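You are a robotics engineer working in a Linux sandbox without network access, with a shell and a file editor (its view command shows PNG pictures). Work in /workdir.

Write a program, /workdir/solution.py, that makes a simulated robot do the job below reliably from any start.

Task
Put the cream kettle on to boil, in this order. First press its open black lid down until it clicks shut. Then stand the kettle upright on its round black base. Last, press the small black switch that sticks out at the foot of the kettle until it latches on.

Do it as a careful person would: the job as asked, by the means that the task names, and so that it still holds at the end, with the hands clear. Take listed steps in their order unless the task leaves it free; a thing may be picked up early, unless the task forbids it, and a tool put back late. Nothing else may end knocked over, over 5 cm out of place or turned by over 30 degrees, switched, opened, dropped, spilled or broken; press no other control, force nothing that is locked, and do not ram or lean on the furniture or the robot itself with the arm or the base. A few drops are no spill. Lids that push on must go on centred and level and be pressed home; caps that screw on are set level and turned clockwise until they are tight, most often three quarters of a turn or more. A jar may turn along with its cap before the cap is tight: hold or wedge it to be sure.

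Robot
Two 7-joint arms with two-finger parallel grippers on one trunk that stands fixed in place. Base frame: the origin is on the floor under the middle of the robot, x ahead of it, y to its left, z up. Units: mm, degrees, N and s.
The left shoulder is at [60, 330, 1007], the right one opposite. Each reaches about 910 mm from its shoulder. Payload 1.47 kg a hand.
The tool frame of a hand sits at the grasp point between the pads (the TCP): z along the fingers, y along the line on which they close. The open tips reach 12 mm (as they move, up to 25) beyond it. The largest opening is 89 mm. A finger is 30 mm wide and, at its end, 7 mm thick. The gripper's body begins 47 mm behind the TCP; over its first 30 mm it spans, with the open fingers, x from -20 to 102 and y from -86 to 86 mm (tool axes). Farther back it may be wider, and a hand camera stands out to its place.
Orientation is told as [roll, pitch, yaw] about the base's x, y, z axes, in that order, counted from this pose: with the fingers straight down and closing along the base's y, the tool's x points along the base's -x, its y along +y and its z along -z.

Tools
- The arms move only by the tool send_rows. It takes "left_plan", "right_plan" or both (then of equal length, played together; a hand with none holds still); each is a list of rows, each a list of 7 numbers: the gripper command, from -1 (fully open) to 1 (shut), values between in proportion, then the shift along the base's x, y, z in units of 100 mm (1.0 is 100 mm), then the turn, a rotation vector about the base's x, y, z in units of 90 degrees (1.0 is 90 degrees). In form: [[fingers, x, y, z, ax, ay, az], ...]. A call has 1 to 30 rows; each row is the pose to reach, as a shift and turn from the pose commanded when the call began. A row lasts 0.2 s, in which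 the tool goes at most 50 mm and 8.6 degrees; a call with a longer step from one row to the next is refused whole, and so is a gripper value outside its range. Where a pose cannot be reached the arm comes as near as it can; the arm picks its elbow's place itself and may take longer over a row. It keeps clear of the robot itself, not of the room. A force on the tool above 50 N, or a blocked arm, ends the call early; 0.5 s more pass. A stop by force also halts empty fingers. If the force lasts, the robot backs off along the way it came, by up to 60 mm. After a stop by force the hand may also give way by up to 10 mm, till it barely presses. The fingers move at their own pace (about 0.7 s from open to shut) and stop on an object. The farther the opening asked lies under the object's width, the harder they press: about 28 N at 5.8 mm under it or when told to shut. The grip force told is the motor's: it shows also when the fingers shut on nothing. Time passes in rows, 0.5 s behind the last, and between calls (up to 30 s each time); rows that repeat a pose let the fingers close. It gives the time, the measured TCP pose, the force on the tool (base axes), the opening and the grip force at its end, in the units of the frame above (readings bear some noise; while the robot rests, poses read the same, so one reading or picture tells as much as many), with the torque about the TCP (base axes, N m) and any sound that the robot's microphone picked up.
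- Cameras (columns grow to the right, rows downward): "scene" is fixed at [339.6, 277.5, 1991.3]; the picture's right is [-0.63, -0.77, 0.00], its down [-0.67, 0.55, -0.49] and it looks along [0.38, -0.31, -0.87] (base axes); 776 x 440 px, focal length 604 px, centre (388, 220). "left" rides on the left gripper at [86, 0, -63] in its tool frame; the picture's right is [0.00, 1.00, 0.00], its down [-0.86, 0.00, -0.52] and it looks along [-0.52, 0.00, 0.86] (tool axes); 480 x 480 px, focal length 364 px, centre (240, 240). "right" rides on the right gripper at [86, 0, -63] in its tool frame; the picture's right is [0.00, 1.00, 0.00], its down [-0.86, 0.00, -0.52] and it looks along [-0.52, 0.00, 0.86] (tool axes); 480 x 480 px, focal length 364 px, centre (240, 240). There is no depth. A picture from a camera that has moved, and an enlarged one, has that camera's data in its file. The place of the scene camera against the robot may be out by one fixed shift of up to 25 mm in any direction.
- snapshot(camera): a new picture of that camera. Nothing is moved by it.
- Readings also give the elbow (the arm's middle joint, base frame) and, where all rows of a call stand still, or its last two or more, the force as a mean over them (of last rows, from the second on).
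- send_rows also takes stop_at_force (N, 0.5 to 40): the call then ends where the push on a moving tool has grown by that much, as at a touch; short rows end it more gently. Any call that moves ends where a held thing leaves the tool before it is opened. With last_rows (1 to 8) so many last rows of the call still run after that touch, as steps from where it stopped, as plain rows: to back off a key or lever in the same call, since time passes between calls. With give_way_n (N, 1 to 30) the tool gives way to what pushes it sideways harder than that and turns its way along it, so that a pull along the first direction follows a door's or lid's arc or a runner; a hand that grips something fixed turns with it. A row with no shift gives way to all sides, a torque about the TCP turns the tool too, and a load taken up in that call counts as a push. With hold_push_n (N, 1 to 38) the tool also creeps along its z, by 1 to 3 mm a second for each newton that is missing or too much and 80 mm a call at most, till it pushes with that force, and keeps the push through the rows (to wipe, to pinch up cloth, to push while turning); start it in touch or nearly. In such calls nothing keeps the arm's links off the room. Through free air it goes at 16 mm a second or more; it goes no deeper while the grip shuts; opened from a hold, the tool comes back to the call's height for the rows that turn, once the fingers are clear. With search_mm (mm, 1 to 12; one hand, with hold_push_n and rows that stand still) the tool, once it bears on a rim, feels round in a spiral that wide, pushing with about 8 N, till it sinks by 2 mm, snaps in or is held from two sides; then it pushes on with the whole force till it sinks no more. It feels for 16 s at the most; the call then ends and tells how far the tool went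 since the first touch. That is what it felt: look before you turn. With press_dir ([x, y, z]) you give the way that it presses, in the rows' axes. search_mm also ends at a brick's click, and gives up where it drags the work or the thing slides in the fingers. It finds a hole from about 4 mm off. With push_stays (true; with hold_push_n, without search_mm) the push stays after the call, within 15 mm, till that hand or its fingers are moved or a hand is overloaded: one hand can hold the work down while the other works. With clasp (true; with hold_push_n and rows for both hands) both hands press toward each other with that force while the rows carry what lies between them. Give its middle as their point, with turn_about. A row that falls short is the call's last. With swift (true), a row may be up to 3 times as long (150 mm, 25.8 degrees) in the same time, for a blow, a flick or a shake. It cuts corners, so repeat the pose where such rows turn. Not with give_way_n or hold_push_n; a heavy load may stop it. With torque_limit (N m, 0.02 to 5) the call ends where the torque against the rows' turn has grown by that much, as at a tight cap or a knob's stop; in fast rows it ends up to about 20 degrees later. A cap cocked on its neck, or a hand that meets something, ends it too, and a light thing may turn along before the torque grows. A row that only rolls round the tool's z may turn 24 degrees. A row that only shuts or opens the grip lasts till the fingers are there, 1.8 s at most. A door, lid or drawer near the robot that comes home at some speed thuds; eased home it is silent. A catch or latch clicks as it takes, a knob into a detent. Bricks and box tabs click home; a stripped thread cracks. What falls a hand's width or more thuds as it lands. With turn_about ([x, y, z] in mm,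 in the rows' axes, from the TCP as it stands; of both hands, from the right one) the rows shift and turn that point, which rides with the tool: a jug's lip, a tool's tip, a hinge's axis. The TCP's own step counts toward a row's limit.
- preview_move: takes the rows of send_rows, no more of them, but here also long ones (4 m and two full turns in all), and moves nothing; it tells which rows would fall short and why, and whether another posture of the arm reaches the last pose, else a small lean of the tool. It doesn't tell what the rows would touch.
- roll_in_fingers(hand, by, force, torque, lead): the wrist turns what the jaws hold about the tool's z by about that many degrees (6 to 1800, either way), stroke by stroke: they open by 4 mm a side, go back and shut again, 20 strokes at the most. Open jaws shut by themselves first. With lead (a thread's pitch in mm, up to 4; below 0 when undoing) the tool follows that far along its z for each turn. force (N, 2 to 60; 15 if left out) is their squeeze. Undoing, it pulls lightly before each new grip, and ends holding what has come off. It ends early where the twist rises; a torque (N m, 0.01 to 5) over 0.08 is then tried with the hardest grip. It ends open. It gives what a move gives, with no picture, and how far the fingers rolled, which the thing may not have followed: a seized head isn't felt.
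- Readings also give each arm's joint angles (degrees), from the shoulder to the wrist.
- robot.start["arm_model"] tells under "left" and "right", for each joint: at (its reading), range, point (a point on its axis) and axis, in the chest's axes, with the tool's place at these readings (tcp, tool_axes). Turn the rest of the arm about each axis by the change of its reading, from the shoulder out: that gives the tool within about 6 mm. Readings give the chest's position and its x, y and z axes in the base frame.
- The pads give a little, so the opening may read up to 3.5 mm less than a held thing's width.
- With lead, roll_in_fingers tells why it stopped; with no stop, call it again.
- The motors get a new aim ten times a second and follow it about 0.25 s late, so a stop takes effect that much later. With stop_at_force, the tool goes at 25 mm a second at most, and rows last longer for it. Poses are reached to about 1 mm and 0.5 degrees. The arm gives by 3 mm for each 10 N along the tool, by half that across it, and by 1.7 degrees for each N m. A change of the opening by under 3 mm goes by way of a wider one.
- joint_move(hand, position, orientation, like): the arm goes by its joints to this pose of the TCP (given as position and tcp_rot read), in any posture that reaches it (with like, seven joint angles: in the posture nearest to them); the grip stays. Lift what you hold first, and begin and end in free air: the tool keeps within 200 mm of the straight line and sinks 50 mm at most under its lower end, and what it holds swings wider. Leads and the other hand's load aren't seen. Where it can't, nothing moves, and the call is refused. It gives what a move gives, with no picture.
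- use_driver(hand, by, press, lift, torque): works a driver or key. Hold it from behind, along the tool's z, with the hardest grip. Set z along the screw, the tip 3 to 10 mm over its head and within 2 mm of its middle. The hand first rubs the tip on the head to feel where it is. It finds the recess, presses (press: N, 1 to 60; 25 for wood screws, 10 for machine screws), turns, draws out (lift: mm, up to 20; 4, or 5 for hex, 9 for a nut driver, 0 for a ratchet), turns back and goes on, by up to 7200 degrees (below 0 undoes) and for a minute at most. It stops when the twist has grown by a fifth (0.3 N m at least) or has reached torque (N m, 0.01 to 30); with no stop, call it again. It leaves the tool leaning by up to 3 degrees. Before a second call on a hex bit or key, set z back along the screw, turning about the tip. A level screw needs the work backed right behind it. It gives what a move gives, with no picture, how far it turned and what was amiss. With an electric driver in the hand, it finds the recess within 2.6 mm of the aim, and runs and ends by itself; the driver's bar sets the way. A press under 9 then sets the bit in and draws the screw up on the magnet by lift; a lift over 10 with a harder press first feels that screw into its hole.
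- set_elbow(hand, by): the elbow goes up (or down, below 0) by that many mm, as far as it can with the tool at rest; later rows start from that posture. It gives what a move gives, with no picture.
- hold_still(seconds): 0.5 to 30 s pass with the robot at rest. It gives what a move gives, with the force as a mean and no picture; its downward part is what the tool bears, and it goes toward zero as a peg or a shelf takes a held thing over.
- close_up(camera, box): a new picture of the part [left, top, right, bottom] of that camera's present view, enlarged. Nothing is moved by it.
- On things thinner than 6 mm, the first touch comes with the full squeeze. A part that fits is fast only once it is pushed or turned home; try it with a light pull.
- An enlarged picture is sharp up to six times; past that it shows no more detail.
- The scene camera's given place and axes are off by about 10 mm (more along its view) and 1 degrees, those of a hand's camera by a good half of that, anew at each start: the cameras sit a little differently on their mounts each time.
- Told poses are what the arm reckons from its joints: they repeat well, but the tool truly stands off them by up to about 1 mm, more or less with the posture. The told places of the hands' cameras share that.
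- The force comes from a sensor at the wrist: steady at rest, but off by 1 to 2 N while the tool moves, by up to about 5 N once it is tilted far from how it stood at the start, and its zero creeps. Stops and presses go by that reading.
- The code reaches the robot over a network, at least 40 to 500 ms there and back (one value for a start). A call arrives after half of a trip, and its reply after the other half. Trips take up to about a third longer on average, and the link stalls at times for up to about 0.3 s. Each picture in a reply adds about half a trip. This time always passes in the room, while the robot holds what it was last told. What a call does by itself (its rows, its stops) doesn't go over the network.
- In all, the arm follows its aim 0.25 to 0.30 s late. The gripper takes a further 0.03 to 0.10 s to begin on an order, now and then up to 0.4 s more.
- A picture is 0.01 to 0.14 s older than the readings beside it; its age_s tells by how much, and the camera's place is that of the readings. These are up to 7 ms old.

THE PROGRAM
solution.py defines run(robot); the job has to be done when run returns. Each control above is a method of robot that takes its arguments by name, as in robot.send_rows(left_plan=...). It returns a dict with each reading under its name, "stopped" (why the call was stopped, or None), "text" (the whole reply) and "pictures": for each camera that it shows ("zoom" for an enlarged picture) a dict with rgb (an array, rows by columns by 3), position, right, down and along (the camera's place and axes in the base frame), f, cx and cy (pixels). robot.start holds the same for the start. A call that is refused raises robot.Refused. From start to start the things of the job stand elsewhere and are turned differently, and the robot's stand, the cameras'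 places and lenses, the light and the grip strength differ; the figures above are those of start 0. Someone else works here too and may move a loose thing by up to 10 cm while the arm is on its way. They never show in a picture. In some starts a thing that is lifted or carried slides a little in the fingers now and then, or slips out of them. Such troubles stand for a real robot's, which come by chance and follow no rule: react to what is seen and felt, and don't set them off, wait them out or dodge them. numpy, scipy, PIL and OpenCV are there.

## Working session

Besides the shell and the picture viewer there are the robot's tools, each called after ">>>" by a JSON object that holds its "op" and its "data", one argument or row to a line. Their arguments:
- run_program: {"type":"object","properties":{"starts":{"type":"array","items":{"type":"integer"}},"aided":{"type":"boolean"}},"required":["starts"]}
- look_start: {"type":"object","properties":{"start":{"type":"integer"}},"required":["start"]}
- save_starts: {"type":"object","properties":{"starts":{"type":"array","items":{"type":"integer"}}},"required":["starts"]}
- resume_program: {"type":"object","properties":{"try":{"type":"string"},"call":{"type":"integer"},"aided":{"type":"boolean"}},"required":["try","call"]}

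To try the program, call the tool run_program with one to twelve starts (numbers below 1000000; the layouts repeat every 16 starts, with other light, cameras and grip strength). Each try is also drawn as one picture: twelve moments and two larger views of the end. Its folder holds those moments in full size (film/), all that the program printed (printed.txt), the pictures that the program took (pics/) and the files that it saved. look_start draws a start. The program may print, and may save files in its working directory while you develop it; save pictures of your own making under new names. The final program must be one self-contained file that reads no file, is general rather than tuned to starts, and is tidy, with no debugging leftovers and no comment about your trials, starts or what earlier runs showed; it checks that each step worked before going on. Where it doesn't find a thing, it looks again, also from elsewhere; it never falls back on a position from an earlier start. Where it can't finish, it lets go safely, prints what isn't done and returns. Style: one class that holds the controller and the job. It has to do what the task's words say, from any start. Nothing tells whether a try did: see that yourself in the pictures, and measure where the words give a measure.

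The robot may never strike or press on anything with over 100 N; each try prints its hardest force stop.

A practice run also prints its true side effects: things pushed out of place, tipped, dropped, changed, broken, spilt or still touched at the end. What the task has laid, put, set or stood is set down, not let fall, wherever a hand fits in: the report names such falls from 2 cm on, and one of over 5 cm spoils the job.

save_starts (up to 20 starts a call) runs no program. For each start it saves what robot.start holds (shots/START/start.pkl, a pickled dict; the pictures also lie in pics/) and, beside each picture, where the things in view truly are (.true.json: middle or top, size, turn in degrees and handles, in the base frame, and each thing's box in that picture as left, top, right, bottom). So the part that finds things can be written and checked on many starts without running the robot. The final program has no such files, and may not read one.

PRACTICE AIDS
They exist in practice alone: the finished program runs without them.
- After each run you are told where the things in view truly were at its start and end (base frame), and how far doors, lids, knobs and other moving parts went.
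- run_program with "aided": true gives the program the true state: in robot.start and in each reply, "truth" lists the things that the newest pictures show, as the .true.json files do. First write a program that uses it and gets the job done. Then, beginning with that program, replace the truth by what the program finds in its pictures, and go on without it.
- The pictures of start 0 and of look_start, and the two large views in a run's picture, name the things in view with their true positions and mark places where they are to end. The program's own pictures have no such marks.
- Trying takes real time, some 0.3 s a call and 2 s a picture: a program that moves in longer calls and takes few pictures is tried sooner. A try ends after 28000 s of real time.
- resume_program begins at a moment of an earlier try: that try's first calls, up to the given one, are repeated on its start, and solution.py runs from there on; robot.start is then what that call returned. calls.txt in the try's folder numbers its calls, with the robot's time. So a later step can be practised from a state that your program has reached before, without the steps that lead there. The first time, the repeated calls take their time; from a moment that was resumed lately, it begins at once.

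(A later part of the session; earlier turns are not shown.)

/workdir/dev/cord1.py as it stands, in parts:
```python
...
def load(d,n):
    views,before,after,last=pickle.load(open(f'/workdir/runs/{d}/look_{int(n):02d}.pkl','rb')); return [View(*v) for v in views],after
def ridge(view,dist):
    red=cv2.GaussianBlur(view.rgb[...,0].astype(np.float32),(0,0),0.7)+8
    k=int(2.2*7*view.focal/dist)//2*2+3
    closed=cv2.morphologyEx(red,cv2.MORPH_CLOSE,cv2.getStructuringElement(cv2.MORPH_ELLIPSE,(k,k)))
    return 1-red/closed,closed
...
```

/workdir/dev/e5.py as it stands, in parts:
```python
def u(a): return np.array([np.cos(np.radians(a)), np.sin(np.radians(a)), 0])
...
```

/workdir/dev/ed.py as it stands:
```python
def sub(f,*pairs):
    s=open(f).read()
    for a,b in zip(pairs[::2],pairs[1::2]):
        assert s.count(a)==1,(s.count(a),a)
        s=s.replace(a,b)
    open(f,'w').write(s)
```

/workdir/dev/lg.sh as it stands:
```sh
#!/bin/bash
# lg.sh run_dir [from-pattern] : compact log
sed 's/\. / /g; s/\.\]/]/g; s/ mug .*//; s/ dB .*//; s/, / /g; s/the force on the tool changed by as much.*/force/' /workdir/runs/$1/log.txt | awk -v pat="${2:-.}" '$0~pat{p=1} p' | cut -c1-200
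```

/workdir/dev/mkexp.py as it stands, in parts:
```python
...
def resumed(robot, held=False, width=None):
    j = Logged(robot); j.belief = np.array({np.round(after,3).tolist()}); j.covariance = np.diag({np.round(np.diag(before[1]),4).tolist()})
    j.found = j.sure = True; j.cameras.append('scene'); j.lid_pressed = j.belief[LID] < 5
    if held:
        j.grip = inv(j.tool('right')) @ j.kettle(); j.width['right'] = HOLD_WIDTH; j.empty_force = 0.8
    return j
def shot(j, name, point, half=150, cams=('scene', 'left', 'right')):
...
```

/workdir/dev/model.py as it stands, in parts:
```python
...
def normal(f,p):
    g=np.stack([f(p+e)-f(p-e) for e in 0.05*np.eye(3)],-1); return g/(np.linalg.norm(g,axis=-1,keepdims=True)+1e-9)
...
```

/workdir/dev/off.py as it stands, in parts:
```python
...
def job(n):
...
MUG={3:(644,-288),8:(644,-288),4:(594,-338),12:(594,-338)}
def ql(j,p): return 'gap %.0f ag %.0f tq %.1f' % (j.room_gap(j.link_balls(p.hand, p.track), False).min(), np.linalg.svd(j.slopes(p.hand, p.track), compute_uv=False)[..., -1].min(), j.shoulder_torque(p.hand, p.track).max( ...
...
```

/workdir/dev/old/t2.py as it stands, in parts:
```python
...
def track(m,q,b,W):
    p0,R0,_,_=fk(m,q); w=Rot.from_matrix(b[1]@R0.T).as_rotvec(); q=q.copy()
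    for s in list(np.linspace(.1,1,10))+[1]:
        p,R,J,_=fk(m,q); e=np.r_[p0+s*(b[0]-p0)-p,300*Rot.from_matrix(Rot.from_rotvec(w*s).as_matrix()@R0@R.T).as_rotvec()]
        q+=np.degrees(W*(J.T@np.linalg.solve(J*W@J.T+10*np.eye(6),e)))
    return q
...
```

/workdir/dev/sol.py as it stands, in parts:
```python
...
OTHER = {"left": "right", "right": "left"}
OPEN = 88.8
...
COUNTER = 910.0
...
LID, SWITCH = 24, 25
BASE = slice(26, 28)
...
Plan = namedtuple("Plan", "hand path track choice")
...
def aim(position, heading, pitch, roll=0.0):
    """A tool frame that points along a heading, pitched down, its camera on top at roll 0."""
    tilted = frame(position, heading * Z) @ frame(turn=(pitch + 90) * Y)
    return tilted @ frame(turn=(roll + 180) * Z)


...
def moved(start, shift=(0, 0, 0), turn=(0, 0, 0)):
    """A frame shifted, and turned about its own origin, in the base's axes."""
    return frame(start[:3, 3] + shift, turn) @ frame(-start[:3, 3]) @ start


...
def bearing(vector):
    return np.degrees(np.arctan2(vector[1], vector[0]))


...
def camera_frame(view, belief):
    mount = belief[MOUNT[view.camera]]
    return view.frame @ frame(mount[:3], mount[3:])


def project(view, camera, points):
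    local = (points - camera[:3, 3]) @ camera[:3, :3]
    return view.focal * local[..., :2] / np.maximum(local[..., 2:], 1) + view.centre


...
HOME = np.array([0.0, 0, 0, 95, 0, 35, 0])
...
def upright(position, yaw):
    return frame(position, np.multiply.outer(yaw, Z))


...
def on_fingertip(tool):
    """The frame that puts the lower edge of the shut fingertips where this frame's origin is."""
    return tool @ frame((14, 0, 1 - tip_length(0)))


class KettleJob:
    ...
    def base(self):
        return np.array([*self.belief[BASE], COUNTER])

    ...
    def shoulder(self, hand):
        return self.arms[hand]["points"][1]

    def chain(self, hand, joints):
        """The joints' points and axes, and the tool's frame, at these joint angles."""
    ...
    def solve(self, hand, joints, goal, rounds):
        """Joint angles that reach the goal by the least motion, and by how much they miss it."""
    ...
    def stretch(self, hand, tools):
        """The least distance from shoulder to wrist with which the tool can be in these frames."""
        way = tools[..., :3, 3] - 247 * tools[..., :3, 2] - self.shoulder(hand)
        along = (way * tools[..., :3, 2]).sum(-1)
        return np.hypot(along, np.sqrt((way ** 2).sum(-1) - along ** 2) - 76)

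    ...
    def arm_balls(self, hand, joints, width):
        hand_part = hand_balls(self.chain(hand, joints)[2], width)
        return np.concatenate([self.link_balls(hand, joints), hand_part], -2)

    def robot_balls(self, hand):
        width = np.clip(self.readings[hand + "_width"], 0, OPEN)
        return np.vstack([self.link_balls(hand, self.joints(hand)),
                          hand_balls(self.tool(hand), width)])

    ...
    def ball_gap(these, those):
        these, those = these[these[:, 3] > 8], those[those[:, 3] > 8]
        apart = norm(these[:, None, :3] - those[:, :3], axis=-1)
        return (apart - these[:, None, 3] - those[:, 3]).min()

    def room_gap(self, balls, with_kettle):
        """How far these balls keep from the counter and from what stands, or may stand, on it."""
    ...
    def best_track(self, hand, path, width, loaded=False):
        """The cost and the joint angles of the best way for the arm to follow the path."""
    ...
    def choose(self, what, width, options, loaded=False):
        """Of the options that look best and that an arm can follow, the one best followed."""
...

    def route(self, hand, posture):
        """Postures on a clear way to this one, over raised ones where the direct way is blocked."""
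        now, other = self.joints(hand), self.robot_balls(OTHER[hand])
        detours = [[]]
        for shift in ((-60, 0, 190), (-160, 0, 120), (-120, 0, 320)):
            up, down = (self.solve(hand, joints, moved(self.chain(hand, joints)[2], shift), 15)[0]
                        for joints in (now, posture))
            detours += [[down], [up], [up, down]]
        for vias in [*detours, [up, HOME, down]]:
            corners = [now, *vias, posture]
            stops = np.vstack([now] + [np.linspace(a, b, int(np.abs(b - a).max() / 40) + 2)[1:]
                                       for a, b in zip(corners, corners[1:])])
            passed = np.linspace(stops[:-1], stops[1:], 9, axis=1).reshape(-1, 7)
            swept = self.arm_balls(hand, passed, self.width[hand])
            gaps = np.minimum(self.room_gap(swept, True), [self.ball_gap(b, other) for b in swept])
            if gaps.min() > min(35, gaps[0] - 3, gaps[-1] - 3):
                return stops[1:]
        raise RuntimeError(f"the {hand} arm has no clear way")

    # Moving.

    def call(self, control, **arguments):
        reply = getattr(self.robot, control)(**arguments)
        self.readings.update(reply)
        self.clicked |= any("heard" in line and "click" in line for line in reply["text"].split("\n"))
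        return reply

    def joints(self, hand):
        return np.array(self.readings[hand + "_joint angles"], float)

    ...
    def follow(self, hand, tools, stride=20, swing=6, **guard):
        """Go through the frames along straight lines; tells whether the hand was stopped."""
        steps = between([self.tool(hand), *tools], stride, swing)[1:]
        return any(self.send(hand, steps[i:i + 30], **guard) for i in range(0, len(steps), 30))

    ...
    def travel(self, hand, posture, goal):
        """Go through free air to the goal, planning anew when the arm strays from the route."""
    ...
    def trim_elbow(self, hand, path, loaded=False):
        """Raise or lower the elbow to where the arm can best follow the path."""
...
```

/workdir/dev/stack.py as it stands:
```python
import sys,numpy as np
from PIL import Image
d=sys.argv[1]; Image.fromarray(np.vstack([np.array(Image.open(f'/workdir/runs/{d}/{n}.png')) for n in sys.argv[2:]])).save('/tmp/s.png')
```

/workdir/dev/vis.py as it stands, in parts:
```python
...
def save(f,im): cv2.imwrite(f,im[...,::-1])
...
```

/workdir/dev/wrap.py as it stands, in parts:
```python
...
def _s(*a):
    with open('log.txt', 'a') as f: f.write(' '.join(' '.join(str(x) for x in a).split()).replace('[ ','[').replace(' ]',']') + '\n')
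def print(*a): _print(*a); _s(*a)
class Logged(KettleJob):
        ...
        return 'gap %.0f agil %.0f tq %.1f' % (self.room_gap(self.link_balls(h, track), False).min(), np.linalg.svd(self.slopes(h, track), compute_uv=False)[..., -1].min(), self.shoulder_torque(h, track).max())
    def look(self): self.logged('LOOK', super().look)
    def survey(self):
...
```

>>> {"op": "resume_program", "data": {
  "try": "024_start29",
  "call": 90,
  "aided": true
}}

```text
start 29: the program crashed; ended at 130 s after 0 calls; force stops 0; side effects: none; picture: runs/025_start29/film.png
truly, at the start (base frame, mm): kettle lid middle [618.0, 100.0, 1166.0], turned to 81.8 degrees (shut 0.0, open 82.0); kettle middle [622.0, 121.0, 1008.0], turned -102.0 degrees; kettle base top [978.0, -49.0, 927.0], turned 89.0 degrees; kettle switch middle [522.0, 118.0, 932.0], turned to 0.0 degrees (shut 0.0, open 14.0)
truly, at the end (base frame, mm): kettle lid middle [628.0, 148.0, 1109.0], turned to -0.0 degrees (shut 0.0, open 82.0); kettle middle [622.0, 121.0, 1008.0], turned -102.0 degrees; kettle base top [948.0, -31.0, 927.0], turned 74.0 degrees; kettle switch middle [522.0, 118.0, 932.0], turned to 0.0 degrees (shut 0.0, open 14.0); kettle base cord middle [955.0, 20.0, 955.0]; kettle base middle [948.0, -31.0, 921.0], turned 74.0 degrees; top sink unit drawer middle [725.0, -29.0, 778.0], slid to 0.0 (shut 0.0, open 475.0); mug middle [600.0, -220.0, 957.0], turned 70.0 degrees; kettle plug middle [1088.0, 110.0, 1060.0], turned -90.0 degrees; second sink unit drawer middle [725.0, -29.0, 635.0], slid to 0.0 (shut 0.0, open 475.0)
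truly, parts that move: kettle lid turns from 0 (shut) to 82 (open) degrees: 81.8 at the start, -0 to 81.8 on the way, -0 at the end; kettle switch turns from 0 (shut) to 14 (open) degrees: 0 at the start, 0 to 0 on the way, 0 at the end; top sink unit drawer slides from 0 (shut) to 475 (open) mm: 0 at the start, 0 to 0 on the way, 0 at the end; second sink unit drawer slides from 0 (shut) to 475 (open) mm: 0 at the start, 0 to 0 on the way, 0 at the end; third sink unit drawer slides from 0 (shut) to 475 (open) mm: 0 at the start, 0 to 0 on the way, 0 at the end
Traceback (most recent call last):
  File "solution.py", line 1427, in run
    j.pick_up(plan, plan.choice[0])
    ~~~~~~~~~^^^^^^^^^^^^^^^^^^^^^^
  File "solution.py", line 664, in pick_up
    self.get_ready(plan, OPEN, loaded=True)
    ~~~~~~~~~~~~~~^^^^^^^^^^^^^^^^^^^^^^^^^
  File "solution.py", line 845, in get_ready
    self.travel(plan.hand, plan.track[0], plan.path[0])
    ~~~~~~~~~~~^^^^^^^^^^^^^^^^^^^^^^^^^^^^^^^^^^^^^^^^
  File "solution.py", line 1281, in travel
    stops = self.route(hand, posture)
  File "solution.py", line 1235, in route
    raise RuntimeError(f"the {hand} arm has no clear way")
RuntimeError: the right arm has no clear way
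```

```bash
cd /workdir/dev; ./lg.sh 025_start29; cat > rt.py <<'EOF'
from off import *
np.set_printoptions(suppress=True,precision=0,linewidth=200)
MUG[13]=(594,-238)
j=job(13); j.belief[LID]=0; j.belief[BASE]=948,-31
def sweep(j,hand,corners):
    stops = np.vstack([corners[0]] + [np.linspace(a, b, int(np.abs(b - a).max() / 10) + 2)[1:] for a, b in zip(corners, corners[1:])])
    b=j.arm_balls(hand,stops,0); 
    g=np.stack([j.room_gap(b[:,i:i+1],True) for i in range(b.shape[1])],1)
    return g.min(1),g.argmin(1)
if __name__=='__main__':
    now=np.array([50.,55,-49,70,130,12,-90]); to=np.array(eval(sys.argv[1]),float)
    print(j.chain('right',now)[2][:3,3],j.chain('right',to)[2][:3,3], j.chain('right',to)[0][[3,5]])
    print(sweep(j,'right',[now,to]))
    for shift in ((-60, 0, 190), (-160, 0, 120), (-120, 0, 320)):
        up, down = (j.solve('right', q, moved(j.chain('right', q)[2], shift), 15)[0] for q in (now,to)); print(up,down); print(*sweep(j,'right',[now,up,down,to]))
EOF
python rt.py "$(./lg.sh 025_start29 | sed 's/.*] \(\[[^]]*\]\) \[[^]]*\] gap.*/\1/; s/ /,/g')"
```

```text
PLAN the handle right [-75 23 -15] [134 52 -95 134 17 2 83] [47 61 -59 60 13 18 82] gap 39 agil 55 tq 48.6
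[ 845. -111. 1018.] [ 511.   28. 1052.] [[ -61. -130. 1191.]
 [ 265.  -37. 1099.]]
(array([ 42.,  43.,  43.,  34.,  34.,  37.,  20.,   7.,  -9., -20., -19., -18., -19., -12., -14.,  -2.,  16.,  35.,  54.]), array([113, 113,  10,  10,  10, 111, 111, 111, 108, 108,  98, 103,  85,  69,  11,  53,  53,  53,  53]))
[ 59.  31. -50.  83.  72.   8. -47.] [ 151.   51. -121.  120.   12.   30.   74.]
[ 42.  71.  93. 111. 132. 154. 176. 150. 117.  89.  71.  67.  53.  41.  42.  60.  85. 113. 145. 178. 121.  76.  54.] [113   9   9   9   9   9   9  95  95  95  95  95  17  12  12  12  11  11  11  11  11  53  53]
[  84.   20.  -64.   99.  134.   -1. -112.] [ 167.   66. -122.  135.   15.   34.   81.]
[ 42.  77.  96. 110. 111.  94.  76.  59.  46.  39.  18.  -4. -10.   3.  23.  44.  58.  74.  93. 113. 134. 156. 180. 204. 228. 178. 130.  88.  54.] [113   9  95  95  95  89  89  89  89  85  15  13  26  54  54  54  53  53  53  53  53  53  53  25  11  11  53  53  53]
[ 80.  24. -75.  83.  46.  20. -21.] [ 153.   48. -130.   99.    8.   52.   71.]
[ 42.  76.  92. 116. 144. 174. 201. 224. 247. 268. 238. 217. 192. 178. 176. 185. 204. 232. 267. 292. 234. 164. 105.  73.  54.] [113   9   9   9   9   9  95  95  95  95  95  11  11  11  11  11  12  12  12   0  12  12  11  54  53]
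```

```bash
cd /workdir/dev; python - <<'EOF'
from ed import sub
sub('sol.py','''            detours += [[down], [up], [up, down]]
        for vias in [*detours, [up, HOME, down]]:
''','''            detours += [[down], [up], [up, down]]
        limits = self.arms[hand]["low"], self.arms[hand]["high"]
        for up, down in detours[3::3] * 12:
            middle = self.random.normal((up + down + HOME) / 3, 20)
            detours.append([up, np.clip(middle, *limits), down])
        for vias in detours:
''')
sub('wrap.py','''    def look(self): self''','''    def route(self, hand, posture):
        try: return super().route(hand, posture)
        except RuntimeError:
            _s('NOROUTE', hand, self.joints(hand), posture, self.joints(OTHER[hand]), self.width); raise
    def look(self): self''')
EOF
python mkexp.py 024_start29 1 e5.py
```

```text
(no output)
```

>>> {"op": "resume_program", "data": {
  "try": "024_start29",
  "call": 90,
  "aided": true
}}

```text
start 29: the program crashed; ended at 130 s after 0 calls; force stops 0; side effects: none; picture: runs/026_start29/film.png
truly, at the start (base frame, mm): kettle lid middle [618.0, 100.0, 1166.0], turned to 81.8 degrees (shut 0.0, open 82.0); kettle middle [622.0, 121.0, 1008.0], turned -102.0 degrees; kettle base top [978.0, -49.0, 927.0], turned 89.0 degrees; kettle switch middle [522.0, 118.0, 932.0], turned to 0.0 degrees (shut 0.0, open 14.0)
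truly, at the end (base frame, mm): kettle lid middle [628.0, 148.0, 1109.0], turned to -0.0 degrees (shut 0.0, open 82.0); kettle middle [622.0, 121.0, 1008.0], turned -102.0 degrees; kettle base top [948.0, -31.0, 927.0], turned 74.0 degrees; kettle switch middle [522.0, 118.0, 932.0], turned to 0.0 degrees (shut 0.0, open 14.0); kettle base cord middle [955.0, 20.0, 955.0]; kettle base middle [948.0, -31.0, 921.0], turned 74.0 degrees; top sink unit drawer middle [725.0, -29.0, 778.0], slid to 0.0 (shut 0.0, open 475.0); mug middle [600.0, -220.0, 957.0], turned 70.0 degrees; kettle plug middle [1088.0, 110.0, 1060.0], turned -90.0 degrees; second sink unit drawer middle [725.0, -29.0, 635.0], slid to 0.0 (shut 0.0, open 475.0)
truly, parts that move: kettle lid turns from 0 (shut) to 82 (open) degrees: 81.8 at the start, -0 to 81.8 on the way, -0 at the end; kettle switch turns from 0 (shut) to 14 (open) degrees: 0 at the start, 0 to 0 on the way, 0 at the end; top sink unit drawer slides from 0 (shut) to 475 (open) mm: 0 at the start, 0 to 0 on the way, 0 at the end; second sink unit drawer slides from 0 (shut) to 475 (open) mm: 0 at the start, 0 to 0 on the way, 0 at the end
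Traceback (most recent call last):
  File "solution.py", line 1435, in run
    j.pick_up(plan, plan.choice[0])
    ~~~~~~~~~^^^^^^^^^^^^^^^^^^^^^^
  File "solution.py", line 664, in pick_up
    self.get_ready(plan, OPEN, loaded=True)
    ~~~~~~~~~~~~~~^^^^^^^^^^^^^^^^^^^^^^^^^
  File "solution.py", line 845, in get_ready
    self.travel(plan.hand, plan.track[0], plan.path[0])
    ~~~~~~~~~~~^^^^^^^^^^^^^^^^^^^^^^^^^^^^^^^^^^^^^^^^
  File "solution.py", line 1285, in travel
    stops = self.route(hand, posture)
  File "solution.py", line 1387, in route
    try: return super().route(hand, posture)
                ~~~~~~~~~~~~~^^^^^^^^^^^^^^^
  File "solution.py", line 1239, in route
    raise RuntimeError(f"the {hand} arm has no clear way")
RuntimeError: the right arm has no clear way
```

```bash
cd /workdir/dev; ./lg.sh 026_start29; cat > rt2.py <<'EOF'
from rt import *
import re
l=[x for x in open(f'../runs/{sys.argv[1]}/log.txt') if x.startswith('NOROUTE')][0]
now,to,other=[np.array(a.split(),float) for a in re.findall(r'\[([^]]*)\]',l)]
j.readings['right_joint angles']=now; j.readings['left_joint angles']=other
ob=j.arm_balls('left',other,OPEN); print(j.chain('left',other)[2][:3,3], j.chain('left',other)[0][[3,5]])
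for shift in ((-60, 0, 190), (-160, 0, 120), (-120, 0, 320)):
    up, down = (j.solve('right', q, moved(j.chain('right', q)[2], shift), 15)[0] for q in (now,to)); print(up,down); print(sweep(j,'right',[now,up,down,to])[0])
    st=np.vstack([np.linspace(a,b,8) for a,b in zip([now,up,down],[up,down,to])]); print(np.array([j.ball_gap(b,ob) for b in j.arm_balls('right',st,0)]))
EOF
python rt2.py 026_start29
```

```text
PLAN the handle right [-75 23 -15] [134 52 -95 134 17 2 83] [47 61 -59 60 13 18 82] gap 39 agil 55 tq 48.6
NOROUTE right [61.9 54.4 -50.8 73.5 140.7 5.4 -100.8] [133.9 52.2 -95.5 134.1 17.1 1.5 83.3] [54 -38.3 -71.2 98.3 39.2 81.6 -82.5] {'left': 88.8 'right': 0}
[ 485.  448. 1289.] [[   1.  495. 1247.]
 [ 312.  632. 1339.]]
[  24.   31.   19.   60.  118.  -31. -124.] [ 151.   51. -121.  120.   12.   30.   75.]
[ 21.  18.  17.  23.  24.  30.  45.  71. 103.  73.  45.  19.  -3. -17. -15. -23. -33. -39. -42. -37. -29. -19.  -4.  14.  40.  71. 106. 143. 181. 123.  77.  52.]
[368. 394. 417. 436. 431. 418. 411. 412. 412. 366. 329. 313. 283. 270. 287. 340. 340. 325. 314. 305. 299. 296. 296. 299.]
[ 101.   28.  -74.   99.  147.   -5. -117.] [ 167.   67. -122.  135.   15.   33.   81.]
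[ 21.  13.  12.  27.  46.  43.  34.  24.  18.  19.  25.  36.  40.  49.  60.  72.  86. 102. 118. 135. 152. 171. 190. 209. 228. 178. 130.  86.  52.]
[368. 363. 363. 369. 379. 389. 396. 399. 399. 361. 327. 302. 277. 264. 269. 290. 290. 279. 273. 272. 274. 280. 289. 299.]
[  24.   42.   62.   24.   98.  -63. -149.] [ 153.   48. -130.   99.    9.   51.   72.]
[ 21.   9. -17. -35. -34. -47. -37. -10.  27.  72. 116. 159. 197. 180. 166. 152. 143. 140. 144. 155. 172. 193. 212. 227. 238. 245. 248. 245. 242. 241. 245. 240. 244. 258. 281. 292. 237. 167. 108.
  73.  52.]
[368. 380. 376. 336. 308. 316. 362. 437. 437. 285. 163.  72.  65. 107. 191. 396. 396. 364. 343. 320. 302. 293. 292. 299.]
```

```bash
cd /workdir/dev; python - <<'EOF'
from ed import sub
s=open('sol.py').read()
a=s.index('    def route(self, hand, posture):'); b=s.index('    # Moving.')
s=s[:a]+'''    def vias(self, hand, joints):
        """Postures near this one with more room: with the tool raised, and the best of a sample."""
        arm, tool = self.arms[hand], self.chain(hand, joints)[2]
        raised = [self.solve(hand, joints, moved(tool, shift), 15)[0]
                  for shift in ((-60, 0, 190), (-160, 0, 120), (-120, 0, 320))]
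        sample = np.clip(self.random.normal(joints, 22, (80, 7)), arm["low"], arm["high"])
        swept = self.arm_balls(hand, np.linspace(joints, sample, 5)[1:], self.width[hand])
        room = (self.room_gap(swept, True) / np.arange(1, 5)[:, None]).min(0)
        return [*raised, *sample[np.argsort(-room)[:3]]]

    def route(self, hand, posture):
        """Postures on a clear way to this one, with a detour where the direct way is blocked."""
        now, other = self.joints(hand), self.robot_balls(OTHER[hand])
        ups, downs = self.vias(hand, now), self.vias(hand, posture)
        pairs = list(product(ups, downs))
        for detour in [(), *zip(downs[:3]), *zip(ups[:3]), *pairs,
                       *((up, HOME, down) for up, down in pairs)]:
            corners = [now, *detour, posture]
            stops = np.vstack([now] + [np.linspace(a, b, int(np.abs(b - a).max() / 40) + 2)[1:]
                                       for a, b in zip(corners, corners[1:])])
            passed = np.linspace(stops[:-1], stops[1:], 9, axis=1).reshape(-1, 7)
            swept = self.arm_balls(hand, passed, self.width[hand])
            gaps = np.minimum(self.room_gap(swept, True), [self.ball_gap(b, other) for b in swept])
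            margins = np.minimum(35, np.minimum(gaps[0] - 3 + np.arange(len(gaps)),
                                                gaps[-1] - 3 + np.arange(len(gaps))[::-1]))
            if (gaps > margins).all():
                return stops[1:]
        raise RuntimeError(f"the {hand} arm has no clear way")

'''+s[b:]
open('sol.py','w').write(s)
EOF
cat >> rt2.py <<'EOF'
j.robot_balls=lambda h: ob; j.width['right']=0
for i in range(3):
    t=time.time(); r=j.route('right',to); print(r,time.time()-t)
EOF
python rt2.py 026_start29 | tail -25; python mkexp.py 024_start29 1 e5.py
```

```text
[ 21.   9. -17. -35. -34. -47. -37. -10.  27.  72. 116. 159. 197. 180. 166. 152. 143. 140. 144. 155. 172. 193. 212. 227. 238. 245. 248. 245. 242. 241. 245. 240. 244. 258. 281. 292. 237. 167. 108.
  73.  52.]
[368. 380. 376. 336. 308. 316. 362. 437. 437. 285. 163.  72.  65. 107. 191. 396. 396. 364. 343. 320. 302. 293. 292. 299.]
[[  58.   27.  -60.   71.  156.    7.  -85.]
 [  54.   -1.  -70.   69.  171.    9.  -70.]
 [  78.   12.  -83.   82.  131.   14.  -34.]
 [ 102.   25.  -96.   94.   91.   19.    2.]
 [ 127.   38. -108.  107.   52.   24.   39.]
 [ 151.   51. -121.  120.   12.   30.   75.]
 [ 134.   52.  -96.  134.   17.    2.   83.]] 0.5853099822998047
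[[  53.   33.  -68.   73.  143.    8. -104.]
 [  45.   11.  -85.   72.  146.   11. -107.]
 [  66.   19.  -92.   81.  119.   15.  -70.]
 [  87.   27.  -99.   91.   92.   18.  -34.]
 [ 108.   35. -107.  100.   65.   22.    2.]
 [ 129.   43. -114.  110.   39.   26.   38.]
 [ 151.   51. -121.  120.   12.   30.   75.]
 [ 134.   52.  -96.  134.   17.    2.   83.]] 0.5764527320861816
[[  47.   32.  -63.   79.  137.   24.  -92.]
 [  32.   10.  -75.   84.  134.   42.  -82.]
 [  62.   20.  -87.   93.  103.   39.  -43.]
 [  91.   31.  -98.  102.   73.   36.   -4.]
 [ 121.   41. -110.  111.   42.   33.   35.]
 [ 151.   51. -121.  120.   12.   30.   75.]
 [ 134.   52.  -96.  134.   17.    2.   83.]] 0.588024377822876
```

>>> {"op": "resume_program", "data": {
  "try": "024_start29",
  "call": 90,
  "aided": true
}}

```text
start 29: the program ran to its end; ended at 228 s after 69 calls; force stops 0; side effects: none; picture: runs/027_start29/film.png
truly, at the start (base frame, mm): kettle lid middle [618.0, 100.0, 1166.0], turned to 81.8 degrees (shut 0.0, open 82.0); kettle middle [622.0, 121.0, 1008.0], turned -102.0 degrees; kettle base top [978.0, -49.0, 927.0], turned 89.0 degrees; kettle switch middle [522.0, 118.0, 932.0], turned to 0.0 degrees (shut 0.0, open 14.0)
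truly, at the end (base frame, mm): kettle lid middle [952.0, -41.0, 1128.0], turned to -0.0 degrees (shut 0.0, open 82.0); kettle middle [934.0, -59.0, 1027.0], turned -123.0 degrees; kettle switch middle [838.0, -23.0, 955.0], turned to 0.0 degrees (shut 0.0, open 14.0); kettle base middle [952.0, -24.0, 921.0], turned 70.0 degrees; kettle base cord middle [960.0, 28.0, 946.0]; mug middle [600.0, -220.0, 957.0], turned 70.0 degrees; top sink unit drawer middle [725.0, -29.0, 778.0], slid to 0.0 (shut 0.0, open 475.0); kettle plug middle [1088.0, 110.0, 1060.0], turned -90.0 degrees; second sink unit drawer middle [725.0, -29.0, 635.0], slid to 0.0 (shut 0.0, open 475.0)
truly, parts that move: kettle lid turns from 0 (shut) to 82 (open) degrees: 81.8 at the start, -0 to 81.8 on the way, -0 at the end; kettle switch turns from 0 (shut) to 14 (open) degrees: 0 at the start, 0 to 0 on the way, 0 at the end; top sink unit drawer slides from 0 (shut) to 475 (open) mm: 0 at the start, 0 to 0 on the way, 0 at the end; second sink unit drawer slides from 0 (shut) to 475 (open) mm: 0 at the start, 0 to 0 on the way, 0 at the end
yaw [[inf, 651.0, -135.0], [301.0, 642.0, -130.0], [206.0, 637.0, -125.0], [207.0, 634.0, -120.0], [282.0, 635.0, -115.0], [inf, 638.0, -110.0], [inf, 643.0, -105.0], [inf, 650.0, -100.0], [inf, 659.0, -95.0]]
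yaw [[inf, 656.0, -135.0], [inf, 647.0, -130.0], [282.0, 641.0, -125.0], [252.0, 638.0, -120.0], [311.0, 637.0, -115.0], [inf, 639.0, -110.0], [inf, 644.0, -105.0], [inf, 651.0, -100.0], [inf, 659.0, -95.0]]
45 [949.3 -31.3] [-0.8, 0.0, -13.0]
33 [950.4 -30.6] [-0.8, -0.1, -12.7]
```

```bash
cd /workdir/dev; ./lg.sh 027_start29 | grep -v '^yaw' | tail -26; python stack.py 027_start29 a c
```

```text
18 pick_up r t 165.8 [614 31 1014] F [-0.7 0.2 0.2] w 80.4 0.1
LOOK 2 K [628.3 151.8 909.9 -0 0 -102] [-0.8 0.4] off 369.8 ag 0.82 0.57 0.74 0.91 0.95 fits 1 err [0.3 -0.1 -0.2 -0.1 -0 0.1] true -0.0 0.0
22 pick_up r t 169.1 [614 32 1015] F [-0.3 -0.3 0.4] w 80.4 0.2
23 set_width r t 170.9 [614 30 1014] F [-0.4 -0.1 0.0] w 68.4 0.1
24 pick_up r t 172.3 [614 30 1026] F [-0.6 0.0 0.1] w 68.4 0.0
25 set_width r t 173.9 [614 31 1027] F [-0.5 0.7 0.7] w 58.8 9.0 gap 101 agil 107 tq 21.3
26 pick_up r t 177.6 [614 30 1062] F [-0.4 0.0 -13.1] w 58.4 9.0 gap 135 agil 112 tq 19.9
LOOK 3 K [621.7 152.3 946.1 0.5 0.9 -100.3] [-0.7 1.9] off 375.7 ag 0.90 0.77 0.75 0.91 0.96 fits 1 err [0.1 -0.6 0.1 -0.2 0.4 -0.3] true -0.0 0.0
30 glide r t 182.1 [612 32 1072] F [-1.0 0.1 -13.6] w 58.4 8.5 gap 141 agil 112 tq 19.6
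31 glide r t 188.0 [690 -154 1090] F [-0.8 0.1 -13.3] w 58.8 9.4 gap 152 agil 115 tq 19.8
LOOK 4 K [743.4 -45.3 971.4 -0.2 0.6 -122.2] [-0.3 1.3] off 206.7 ag 0.89 0.76 0.77 0.93 0.97 fits 1 err [0.4 -0.2 -0.1 0.1 -0.2 0.1] true -0.0 0.0
35 glide r t 195.7 [900 -143 1090] F [-0.6 -0.4 -13.3] w 58.8 9.4 gap 88 agil 41 tq 49.4
LOOK 5 K [950.6 -32.2 972.1 0 -0 -120.2] [-0.2 2.1] off 1.7 ag 0.84 0.75 0.75 0.79 0.92 fits 1 err [-0.9 -0.3 0.1 0.2 0.4 0.1] true -0.0 0.0
42 glide r t 201.9 [899 -141 1073] F [-0.8 0.0 -13.0] w 58.8 10.3 gap 76 agil 47 tq 48.9
LOOK 6 K [949.4 -31.4 954.5 -0.2 0.1 -120.2] [-0.3 1.9] off 0.2 ag 0.86 0.78 0.76 0.81 0.90 fits 1 err [-0.7 -0.4 0.2 0.2 0.5 -0.2] true -0.0 0.0
45 [949.3 -31.3] [-0.8 0.0 -13.0]
46 glide r t 205.5 [899 -142 1062] F [-0.8 -0.1 -12.7] w 58.8 9.5 gap 67 agil 52 tq 48.6
LOOK 7 K [948.4 -31.5 943.8 0.1 0.3 -119.8] [-0.2 2.2] off 2.2 ag 0.83 0.76 0.76 0.73 0.88 fits 1 err [-1.1 -0.5 -0.1 0.2 0.6 0.1] true -0.0 0.0
33 [950.4 -30.6] [-0.8 -0.1 -12.7]
50 put_down r t 210.7 [899 -142 1046] F [-0.3 0.2 -9.9] w 57.2 6.2 gap 55 agil 56 tq 48.3 ['stopped in row 11 (right hand): force
51 set_width r t 212.6 [899 -142 1047] F [-1.7 -1.5 -2.7] w 67.2 0.2
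LOOK 8 K [947.6 -27.8 930.5 2.7 2.5 -123.1] [-0.3 2] off 6.2 ag 0.82 0.78 0.77 0.67 0.86 fits 1 err [-0.5 -0.3 0.4 0.2 0.3 0.2] true -0.0 0.0
55 put_down r t 217.1 [894 -142 1030] F [-0.8 0.3 0.5] w 68.0 0.1
56 set_width r t 218.7 [894 -142 1030] F [-0.7 0.2 0.3] w 80.0 0.0
57 withdraw r t 223.2 [815 -114 1063] F [-1.0 0.2 0.1] w 80.0 0.0
LOOK 9 K [949.4 -27.6 930.6 3.2 1 -122.9] [-0.3 1] off 5.1 ag 0.90 0.94 0.76 0.66 0.88 fits 1 err [0.9 0.2 0.5 0.2 -0.4 0.3] true -0.0 0.0
```

View /tmp/s.png

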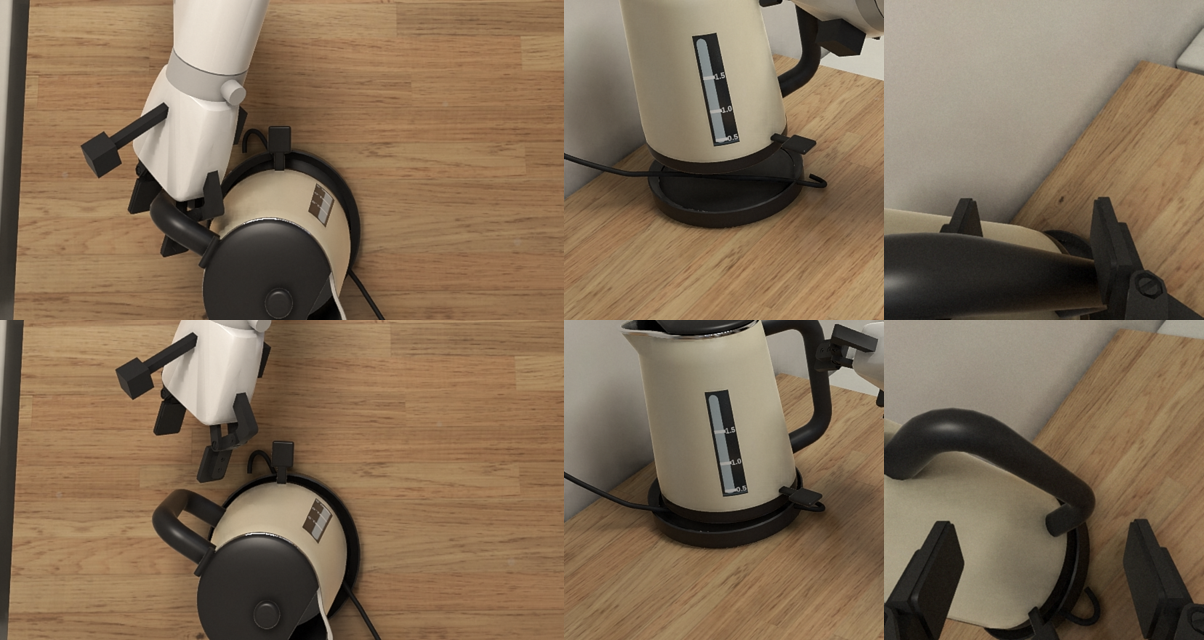

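```bash
cd /workdir/dev; tail -1 ../runs/013_start20/calls.txt; ./lg.sh 013_start20 | tail -3; python - <<'EOF'
from cord1 import *
import glob
n=len(glob.glob('../runs/013_start20/look_*'))-1; print(n)
views,b=load('013_start20',0); base=np.array([*b[BASE],COUNTER]); print(base)
g=np.stack(np.meshgrid(np.arange(-200,150,2.5),np.arange(0,330,2.5),np.arange(2,150,2.5),indexing='ij'),-1)+base
E=[]
for v in views:
    cam=camera_frame(v,b); r,_=ridge(v,norm(base-cam[:3,3])); u=project(v,cam,g); E.append(map_coordinates(r,[u[...,1]-.5,u[...,0]-.5],order=1))
e=np.min(E,0); pts=g[e>0.2]-base; w=e[e>0.2]
print([ (y,*np.round(pts[(abs(pts[:,1]-y)<3)][w[(abs(pts[:,1]-y)<3)].argmax()][[0,2]]).astype(int).tolist()) for y in range(60,330,20) if (abs(pts[:,1]-y)<3).any()])
EOF
```

```text
115 210.8 s snapshot
112 withdraw r t 209.4 [740 -239 1083] F [0.1 0.1 -0.1] w 0.0 18.4
LOOK 17 K [940.8 -202.7 926.7 -0.4 -0.1 -109.7] [-0.3 14.7] off 1.2 ag 0.96 0.98 0.77 0.90 0.92 fits 1 err [-0 -2.1 0.5 -0.6 -0.2 -0.5] true -0.0 14.0
Done: the lid is shut the kettle is on its base and switched on.
17
[ 943.11316695 -199.99457455  910.        ]
[(60, -50, 4), (80, -58, 27), (100, -38, 2), (120, -42, 2), (140, -48, 4), (160, -45, 7), (180, -32, 4), (200, -15, 7), (220, 28, 4)]
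```

```bash
cd /workdir/dev; python - <<'EOF'
from cord1 import *
views,b=load('013_start20',17); base=np.array([*b[BASE],COUNTER]); tiles=[]
for v in views:
    cam=camera_frame(v,b); im=Image.fromarray(v.rgb); d=ImageDraw.Draw(im)
    for x in (-150,-100,-50,0):
        for y in (100,150,200):
            u=project(v,cam,base+(x,y,3)); d.ellipse((u[0]-1,u[1]-1,u[0]+1,u[1]+1),fill=(0,0,255))
    c=project(v,cam,base+(-30,120,10)); h=int(200*v.focal/norm(base-cam[:3,3])); tiles.append(np.array(im.crop((int(c[0])-h,int(c[1])-h,int(c[0])+h,int(c[1])+h)).resize((360,360))))
Image.fromarray(np.hstack(tiles)).save('/tmp/s.png')
EOF
```

```text
(no output)
```

View /tmp/s.png

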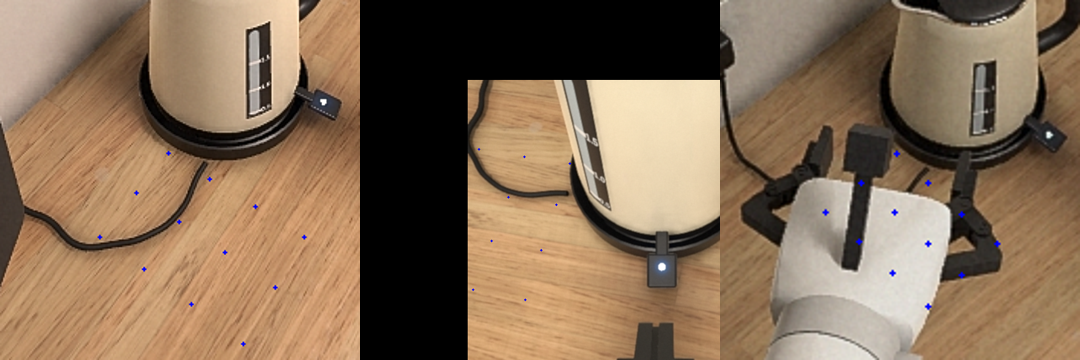

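```bash
cd /workdir/dev; cat > e6.py <<'EOF'
def u(a): return np.array([np.cos(np.radians(a)), np.sin(np.radians(a)), 0])
def tip(j, spot, pitch=22, off=0): return on_fingertip(aim(spot, bearing(spot - j.shoulder('right')) + off, pitch))
def run(robot):
    j = resumed(robot); j.width['right'] = 0; j.mug = upright((594, -338, 910), 70); j.find_mug = lambda v: None
    B = j.base(); c = B + (-40, 150, 0)
    def options():
        for off, pitch in product((0, -12, 12), (18, 22, 26)):
            t = tip(j, B + (-30, 155, 15), pitch, off)
            path = np.array([moved(t, (-30, 0, 40)), t, moved(t, 65 * u(170))])
            yield j.stretch('right', path).max(), 'right', path, (off, pitch)
    plan = j.choose('cord', 0, options()); p = plan.path
    j.travel('right', plan.track[0], p[0])
    j.follow('right', [p[1]], stride=6); j.follow('right', [moved(p[1], -20 * Z)], stride=2.5, stop_at_force=3)
    shot(j, 'a', c, 200, ('left',)); t = moved(j.tool('right'), 0.8 * Z)
    for n, d in zip('bc', (35, 65)):
        j.follow('right', [moved(t, d * u(170))], stride=3); shot(j, n, c, 200, ('left',))
    j.follow('right', [moved(j.tool('right'), 60 * Z)], stride=6); j.robot.hold_still(seconds=3); shot(j, 'd', c, 200, ('left',))
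EOF
python mkexp.py 013_start20 17 e6.py; sed -i 's/np.vstack/(np.hstack if d.endswith("+") else np.vstack)/; s/runs\/{d}/runs\/{d.rstrip("+")}/' stack.py; sed -i "s/f'\/workdir\/runs\/{d.rstrip(\"+\")}/f'\/workdir\/runs\/{d.rstrip(chr(43))}/" stack.py
```

```text
(no output)
```

>>> {"op": "resume_program", "data": {
  "try": "013_start20",
  "call": 115,
  "aided": true
}}

```text
start 20: the program ran to its end; ended at 240 s after 16 calls; force stops 0; side effects: kettle base cord is still touched; picture: runs/028_start20/film.png
truly, at the start (base frame, mm): kettle lid middle [808.0, 227.0, 1166.0], turned to 81.8 degrees (shut 0.0, open 82.0); kettle middle [788.0, 236.0, 1008.0], turned -26.0 degrees; kettle base top [942.0, -200.0, 927.0], turned -22.0 degrees; kettle switch middle [767.0, 139.0, 932.0], turned to 0.0 degrees (shut 0.0, open 14.0)
truly, at the end (base frame, mm): kettle lid middle [917.0, -166.0, 1125.0], turned to -0.0 degrees (shut 0.0, open 82.0); kettle middle [911.0, -194.0, 1024.0], turned -100.0 degrees; kettle switch middle [813.0, -200.0, 939.0], turned to 14.0 degrees (shut 0.0, open 14.0); kettle base cord middle [939.0, -5.0, 971.0]; kettle base middle [913.0, -159.0, 921.0], turned -9.0 degrees; top sink unit drawer middle [725.0, -129.0, 778.0], slid to 0.0 (shut 0.0, open 475.0); kettle plug middle [1088.0, 10.0, 1060.0], turned -90.0 degrees; mug middle [600.0, -320.0, 957.0], turned 70.0 degrees; second sink unit drawer middle [725.0, -129.0, 635.0], slid to 0.0 (shut 0.0, open 475.0)
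truly, parts that move: kettle lid turns from 0 (shut) to 82 (open) degrees: 81.8 at the start, -0 to 81.8 on the way, -0 at the end; kettle switch turns from 0 (shut) to 14 (open) degrees: 0 at the start, 0 to 14 on the way, 14 at the end; tap spout turns from 0 (shut) to 60 (open) degrees: 0 at the start, 0 to 0 on the way, 0 at the end; tap lever turns from 0 (shut) to 40 (open) degrees: 0 at the start, 0 to 0 on the way, 0 at the end; top sink unit drawer slides from 0 (shut) to 475 (open) mm: 0 at the start, 0 to 0 on the way, 0 at the end; second sink unit drawer slides from 0 (shut) to 475 (open) mm: 0 at the start, 0 to 0 on the way, 0 at the end
```

```bash
cd /workdir/dev; ./lg.sh 028_start20; python stack.py 028_start20+ a b c d
```

```text
PLAN cord right [12 26] [47 67 -60 59 115 35 -71] [38 77 -60 43 115 32 -65] gap 47 agil 48 tq 49.6
3 run r t 218.8 [899 -54 946] F [-0.3 0.1 0.3] w 0.0 18.3
4 run r t 221.4 [900 -53 934] F [0.1 0.2 1.0] w 0.0 17.9 ['stopped in row 8 (right hand): force
6 run r t 225.9 [868 -55 935] F [6.3 -5.4 1.6] w 0.0 18.0
8 run r t 230.2 [834 -38 936] F [5.2 -2.8 3.0] w 0.0 18.0
10 run r t 234.5 [833 -37 988] F [2.3 -2.0 -4.3] w 0.0 18.3
```

View /tmp/s.png

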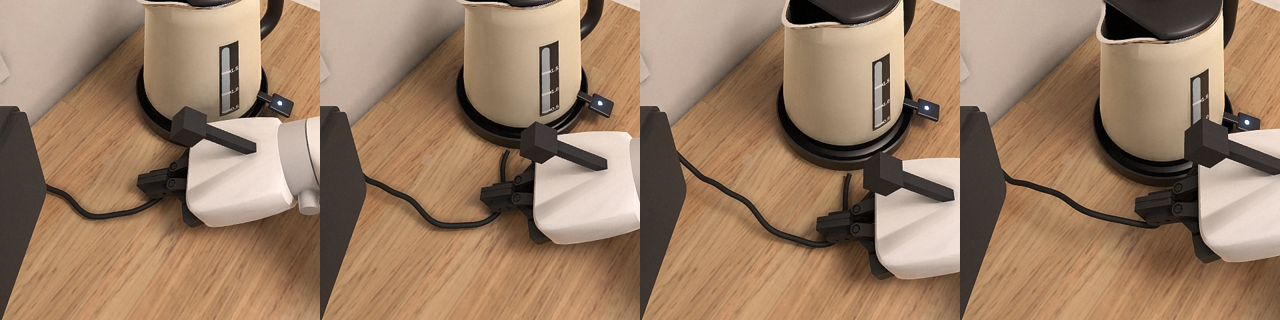

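```bash
cd /workdir/dev; cat > e7.py <<'EOF'
def u(a): return np.array([np.cos(np.radians(a)), np.sin(np.radians(a)), 0])
def tip(j, spot, pitch=22, off=0): return on_fingertip(aim(spot, bearing(spot - j.shoulder('right')) + off, pitch))
def run(robot):
    j = resumed(robot); j.width['right'] = 0; j.mug = upright((594, -238, 910), 70); j.find_mug = lambda v: None
    B = j.base()
    def options():
        for off, pitch in product((0, -12, -24, -36), (18, 22, 26, 30)):
            t = tip(j, B + 68 * u(250) + 37 * Z, pitch, off)
            path = np.array([moved(t, (-30, 0, 40)), t, moved(t, 45 * u(205))])
            yield j.stretch('right', path).max() - pitch, 'right', path, (off, pitch)
    plan = j.choose('cord', 0, options()); p = plan.path
    j.travel('right', plan.track[0], p[0]); j.trim_elbow('right', p)
    j.follow('right', [p[1]], stride=6); j.follow('right', [moved(p[1], -28 * Z)], stride=2.5, stop_at_force=5)
    print('touch', j.tool('right')[:3, 3] - p[1][:3, 3])
    shot(j, 'a', B, 200, ('scene',)); t = moved(j.tool('right'), -4 * Z)
    for n, d in zip('bc', (20, 45)):
        j.follow('right', [t, moved(t, d * u(205))][n == 'c':], stride=2); shot(j, n, B, 200, ('scene',))
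    j.follow('right', [moved(j.tool('right'), (-20, 0, 70))], stride=6); j.look(); print('moved', j.base() - B); shot(j, 'd', B, 200, ('scene',))
EOF
python mkexp.py 024_start29 1 e7.py
```

```text
(no output)
```

>>> {"op": "resume_program", "data": {
  "try": "024_start29",
  "call": 90,
  "aided": true
}}

```text
start 29: the program crashed; ended at 130 s after 0 calls; force stops 0; side effects: none; picture: runs/029_start29/film.png
truly, at the start (base frame, mm): kettle lid middle [618.0, 100.0, 1166.0], turned to 81.8 degrees (shut 0.0, open 82.0); kettle middle [622.0, 121.0, 1008.0], turned -102.0 degrees; kettle base top [978.0, -49.0, 927.0], turned 89.0 degrees; kettle switch middle [522.0, 118.0, 932.0], turned to 0.0 degrees (shut 0.0, open 14.0)
truly, at the end (base frame, mm): kettle lid middle [628.0, 148.0, 1109.0], turned to -0.0 degrees (shut 0.0, open 82.0); kettle middle [622.0, 121.0, 1008.0], turned -102.0 degrees; kettle base top [948.0, -31.0, 927.0], turned 74.0 degrees; kettle switch middle [522.0, 118.0, 932.0], turned to 0.0 degrees (shut 0.0, open 14.0); kettle base cord middle [955.0, 20.0, 955.0]; kettle base middle [948.0, -31.0, 921.0], turned 74.0 degrees; top sink unit drawer middle [725.0, -29.0, 778.0], slid to 0.0 (shut 0.0, open 475.0); mug middle [600.0, -220.0, 957.0], turned 70.0 degrees; kettle plug middle [1088.0, 110.0, 1060.0], turned -90.0 degrees; second sink unit drawer middle [725.0, -29.0, 635.0], slid to 0.0 (shut 0.0, open 475.0)
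truly, parts that move: kettle lid turns from 0 (shut) to 82 (open) degrees: 81.8 at the start, -0 to 81.8 on the way, -0 at the end; kettle switch turns from 0 (shut) to 14 (open) degrees: 0 at the start, 0 to 0 on the way, 0 at the end; top sink unit drawer slides from 0 (shut) to 475 (open) mm: 0 at the start, 0 to 0 on the way, 0 at the end; second sink unit drawer slides from 0 (shut) to 475 (open) mm: 0 at the start, 0 to 0 on the way, 0 at the end
Traceback (most recent call last):
  File "solution.py", line 1433, in run
    plan = j.choose('cord', 0, options()); p = plan.path
  File "solution.py", line 1400, in choose
    p = super().choose(what, width, options, loaded); c = p.choice
  File "solution.py", line 1199, in choose
    raise RuntimeError(f"no hand can get at {what}")
RuntimeError: no hand can get at cord
```

```bash
cd /workdir/dev; cat > far3.py <<'EOF'
from off import *
def u(a): return np.array([np.cos(np.radians(a)), np.sin(np.radians(a)), 0])
for n,B,mug in ((13,(948,-31),(594,-238)),(7,(978,-132),(594,-288))):
  MUG[n]=mug; j=job(n); j.belief[BASE]=B; B=j.base()
  for r,a in ((68,250),(68,230),(70,200)):
    spot = B + r * u(a) + 37 * Z
    for pitch in (18,24,30,36):
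      s=f'{n} a {a} d {norm((spot-j.shoulder("right"))[:2]):.0f} p {pitch}:'
      for off in (-36,-24,-12,0,12):
        t = on_fingertip(aim(spot, bearing(spot - j.shoulder('right')) + off, pitch))
        c,tr=j.best_track('right',np.array([t,moved(t,45*u(205))]),0)
        s+=' | %.0f '%(j.stretch('right',t))+(ql(j,Plan('right',None,tr,None))[:-8] if np.isfinite(c) else 'inf')
      print(s)
EOF
python far3.py
```

```text
13 a 250 d 896 p 18: | 651 inf | 630 inf | 622 inf | 621 inf | 622 inf
13 a 250 d 896 p 24: | 658 inf | 637 inf | 627 inf | 625 inf | 627 inf
13 a 250 d 896 p 30: | 667 inf | 646 inf | 635 inf | 632 inf | 635 inf
13 a 250 d 896 p 36: | 679 inf | 658 inf | 647 inf | 643 inf | 647 inf
13 a 230 d 880 p 18: | 634 gap 36 ag 48 | 614 inf | 606 inf | 605 inf | 606 inf
13 a 230 d 880 p 24: | 642 inf | 620 inf | 610 inf | 608 inf | 610 inf
13 a 230 d 880 p 30: | 651 inf | 630 gap 19 ag 56 | 619 inf | 615 inf | 619 inf
13 a 230 d 880 p 36: | 663 inf | 642 inf | 631 gap 17 ag 56 | 627 gap 16 ag 53 | 631 gap 20 ag 50
13 a 200 d 867 p 18: | 622 gap 52 ag 60 | 601 gap 17 ag 59 | 593 gap 18 ag 22 | 592 inf | 593 inf
13 a 200 d 867 p 24: | 629 gap 57 ag 53 | 608 gap 21 ag 63 | 598 inf | 595 gap 32 ag 40 | 598 inf
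13 a 200 d 867 p 30: | 638 gap 64 ag 37 | 617 gap 32 ag 62 | 606 gap 16 ag 48 | 603 gap 18 ag 66 | 606 inf
13 a 200 d 867 p 36: | 650 inf | 630 gap 45 ag 54 | 618 gap 26 ag 63 | 614 gap 26 ag 64 | 618 gap 23 ag 62
7 a 250 d 905 p 18: | 659 inf | 639 inf | 631 inf | 630 inf | 631 inf
7 a 250 d 905 p 24: | 666 inf | 646 inf | 636 inf | 633 inf | 636 inf
7 a 250 d 905 p 30: | 676 inf | 655 inf | 644 inf | 641 inf | 644 inf
7 a 250 d 905 p 36: | 687 inf | 667 inf | 656 inf | 652 inf | 656 inf
7 a 230 d 886 p 18: | 641 inf | 620 inf | 612 inf | 612 inf | 612 inf
7 a 230 d 886 p 24: | 648 inf | 627 inf | 617 inf | 615 inf | 617 inf
7 a 230 d 886 p 30: | 658 inf | 637 gap 18 ag 40 | 626 inf | 622 inf | 626 inf
7 a 230 d 886 p 36: | 669 inf | 649 inf | 637 gap 17 ag 39 | 634 inf | 637 gap 19 ag 39
7 a 200 d 870 p 18: | 625 gap 34 ag 61 | 604 inf | 596 gap 15 ag 30 | 595 inf | 596 inf
7 a 200 d 870 p 24: | 632 gap 43 ag 51 | 611 gap 18 ag 57 | 601 gap 16 ag 57 | 598 gap 21 ag 41 | 601 inf
7 a 200 d 870 p 30: | 641 inf | 620 gap 25 ag 60 | 609 inf | 606 inf | 609 inf
7 a 200 d 870 p 36: | 653 inf | 632 gap 39 ag 51 | 621 gap 20 ag 59 | 617 gap 19 ag 63 | 621 gap 23 ag 61
```

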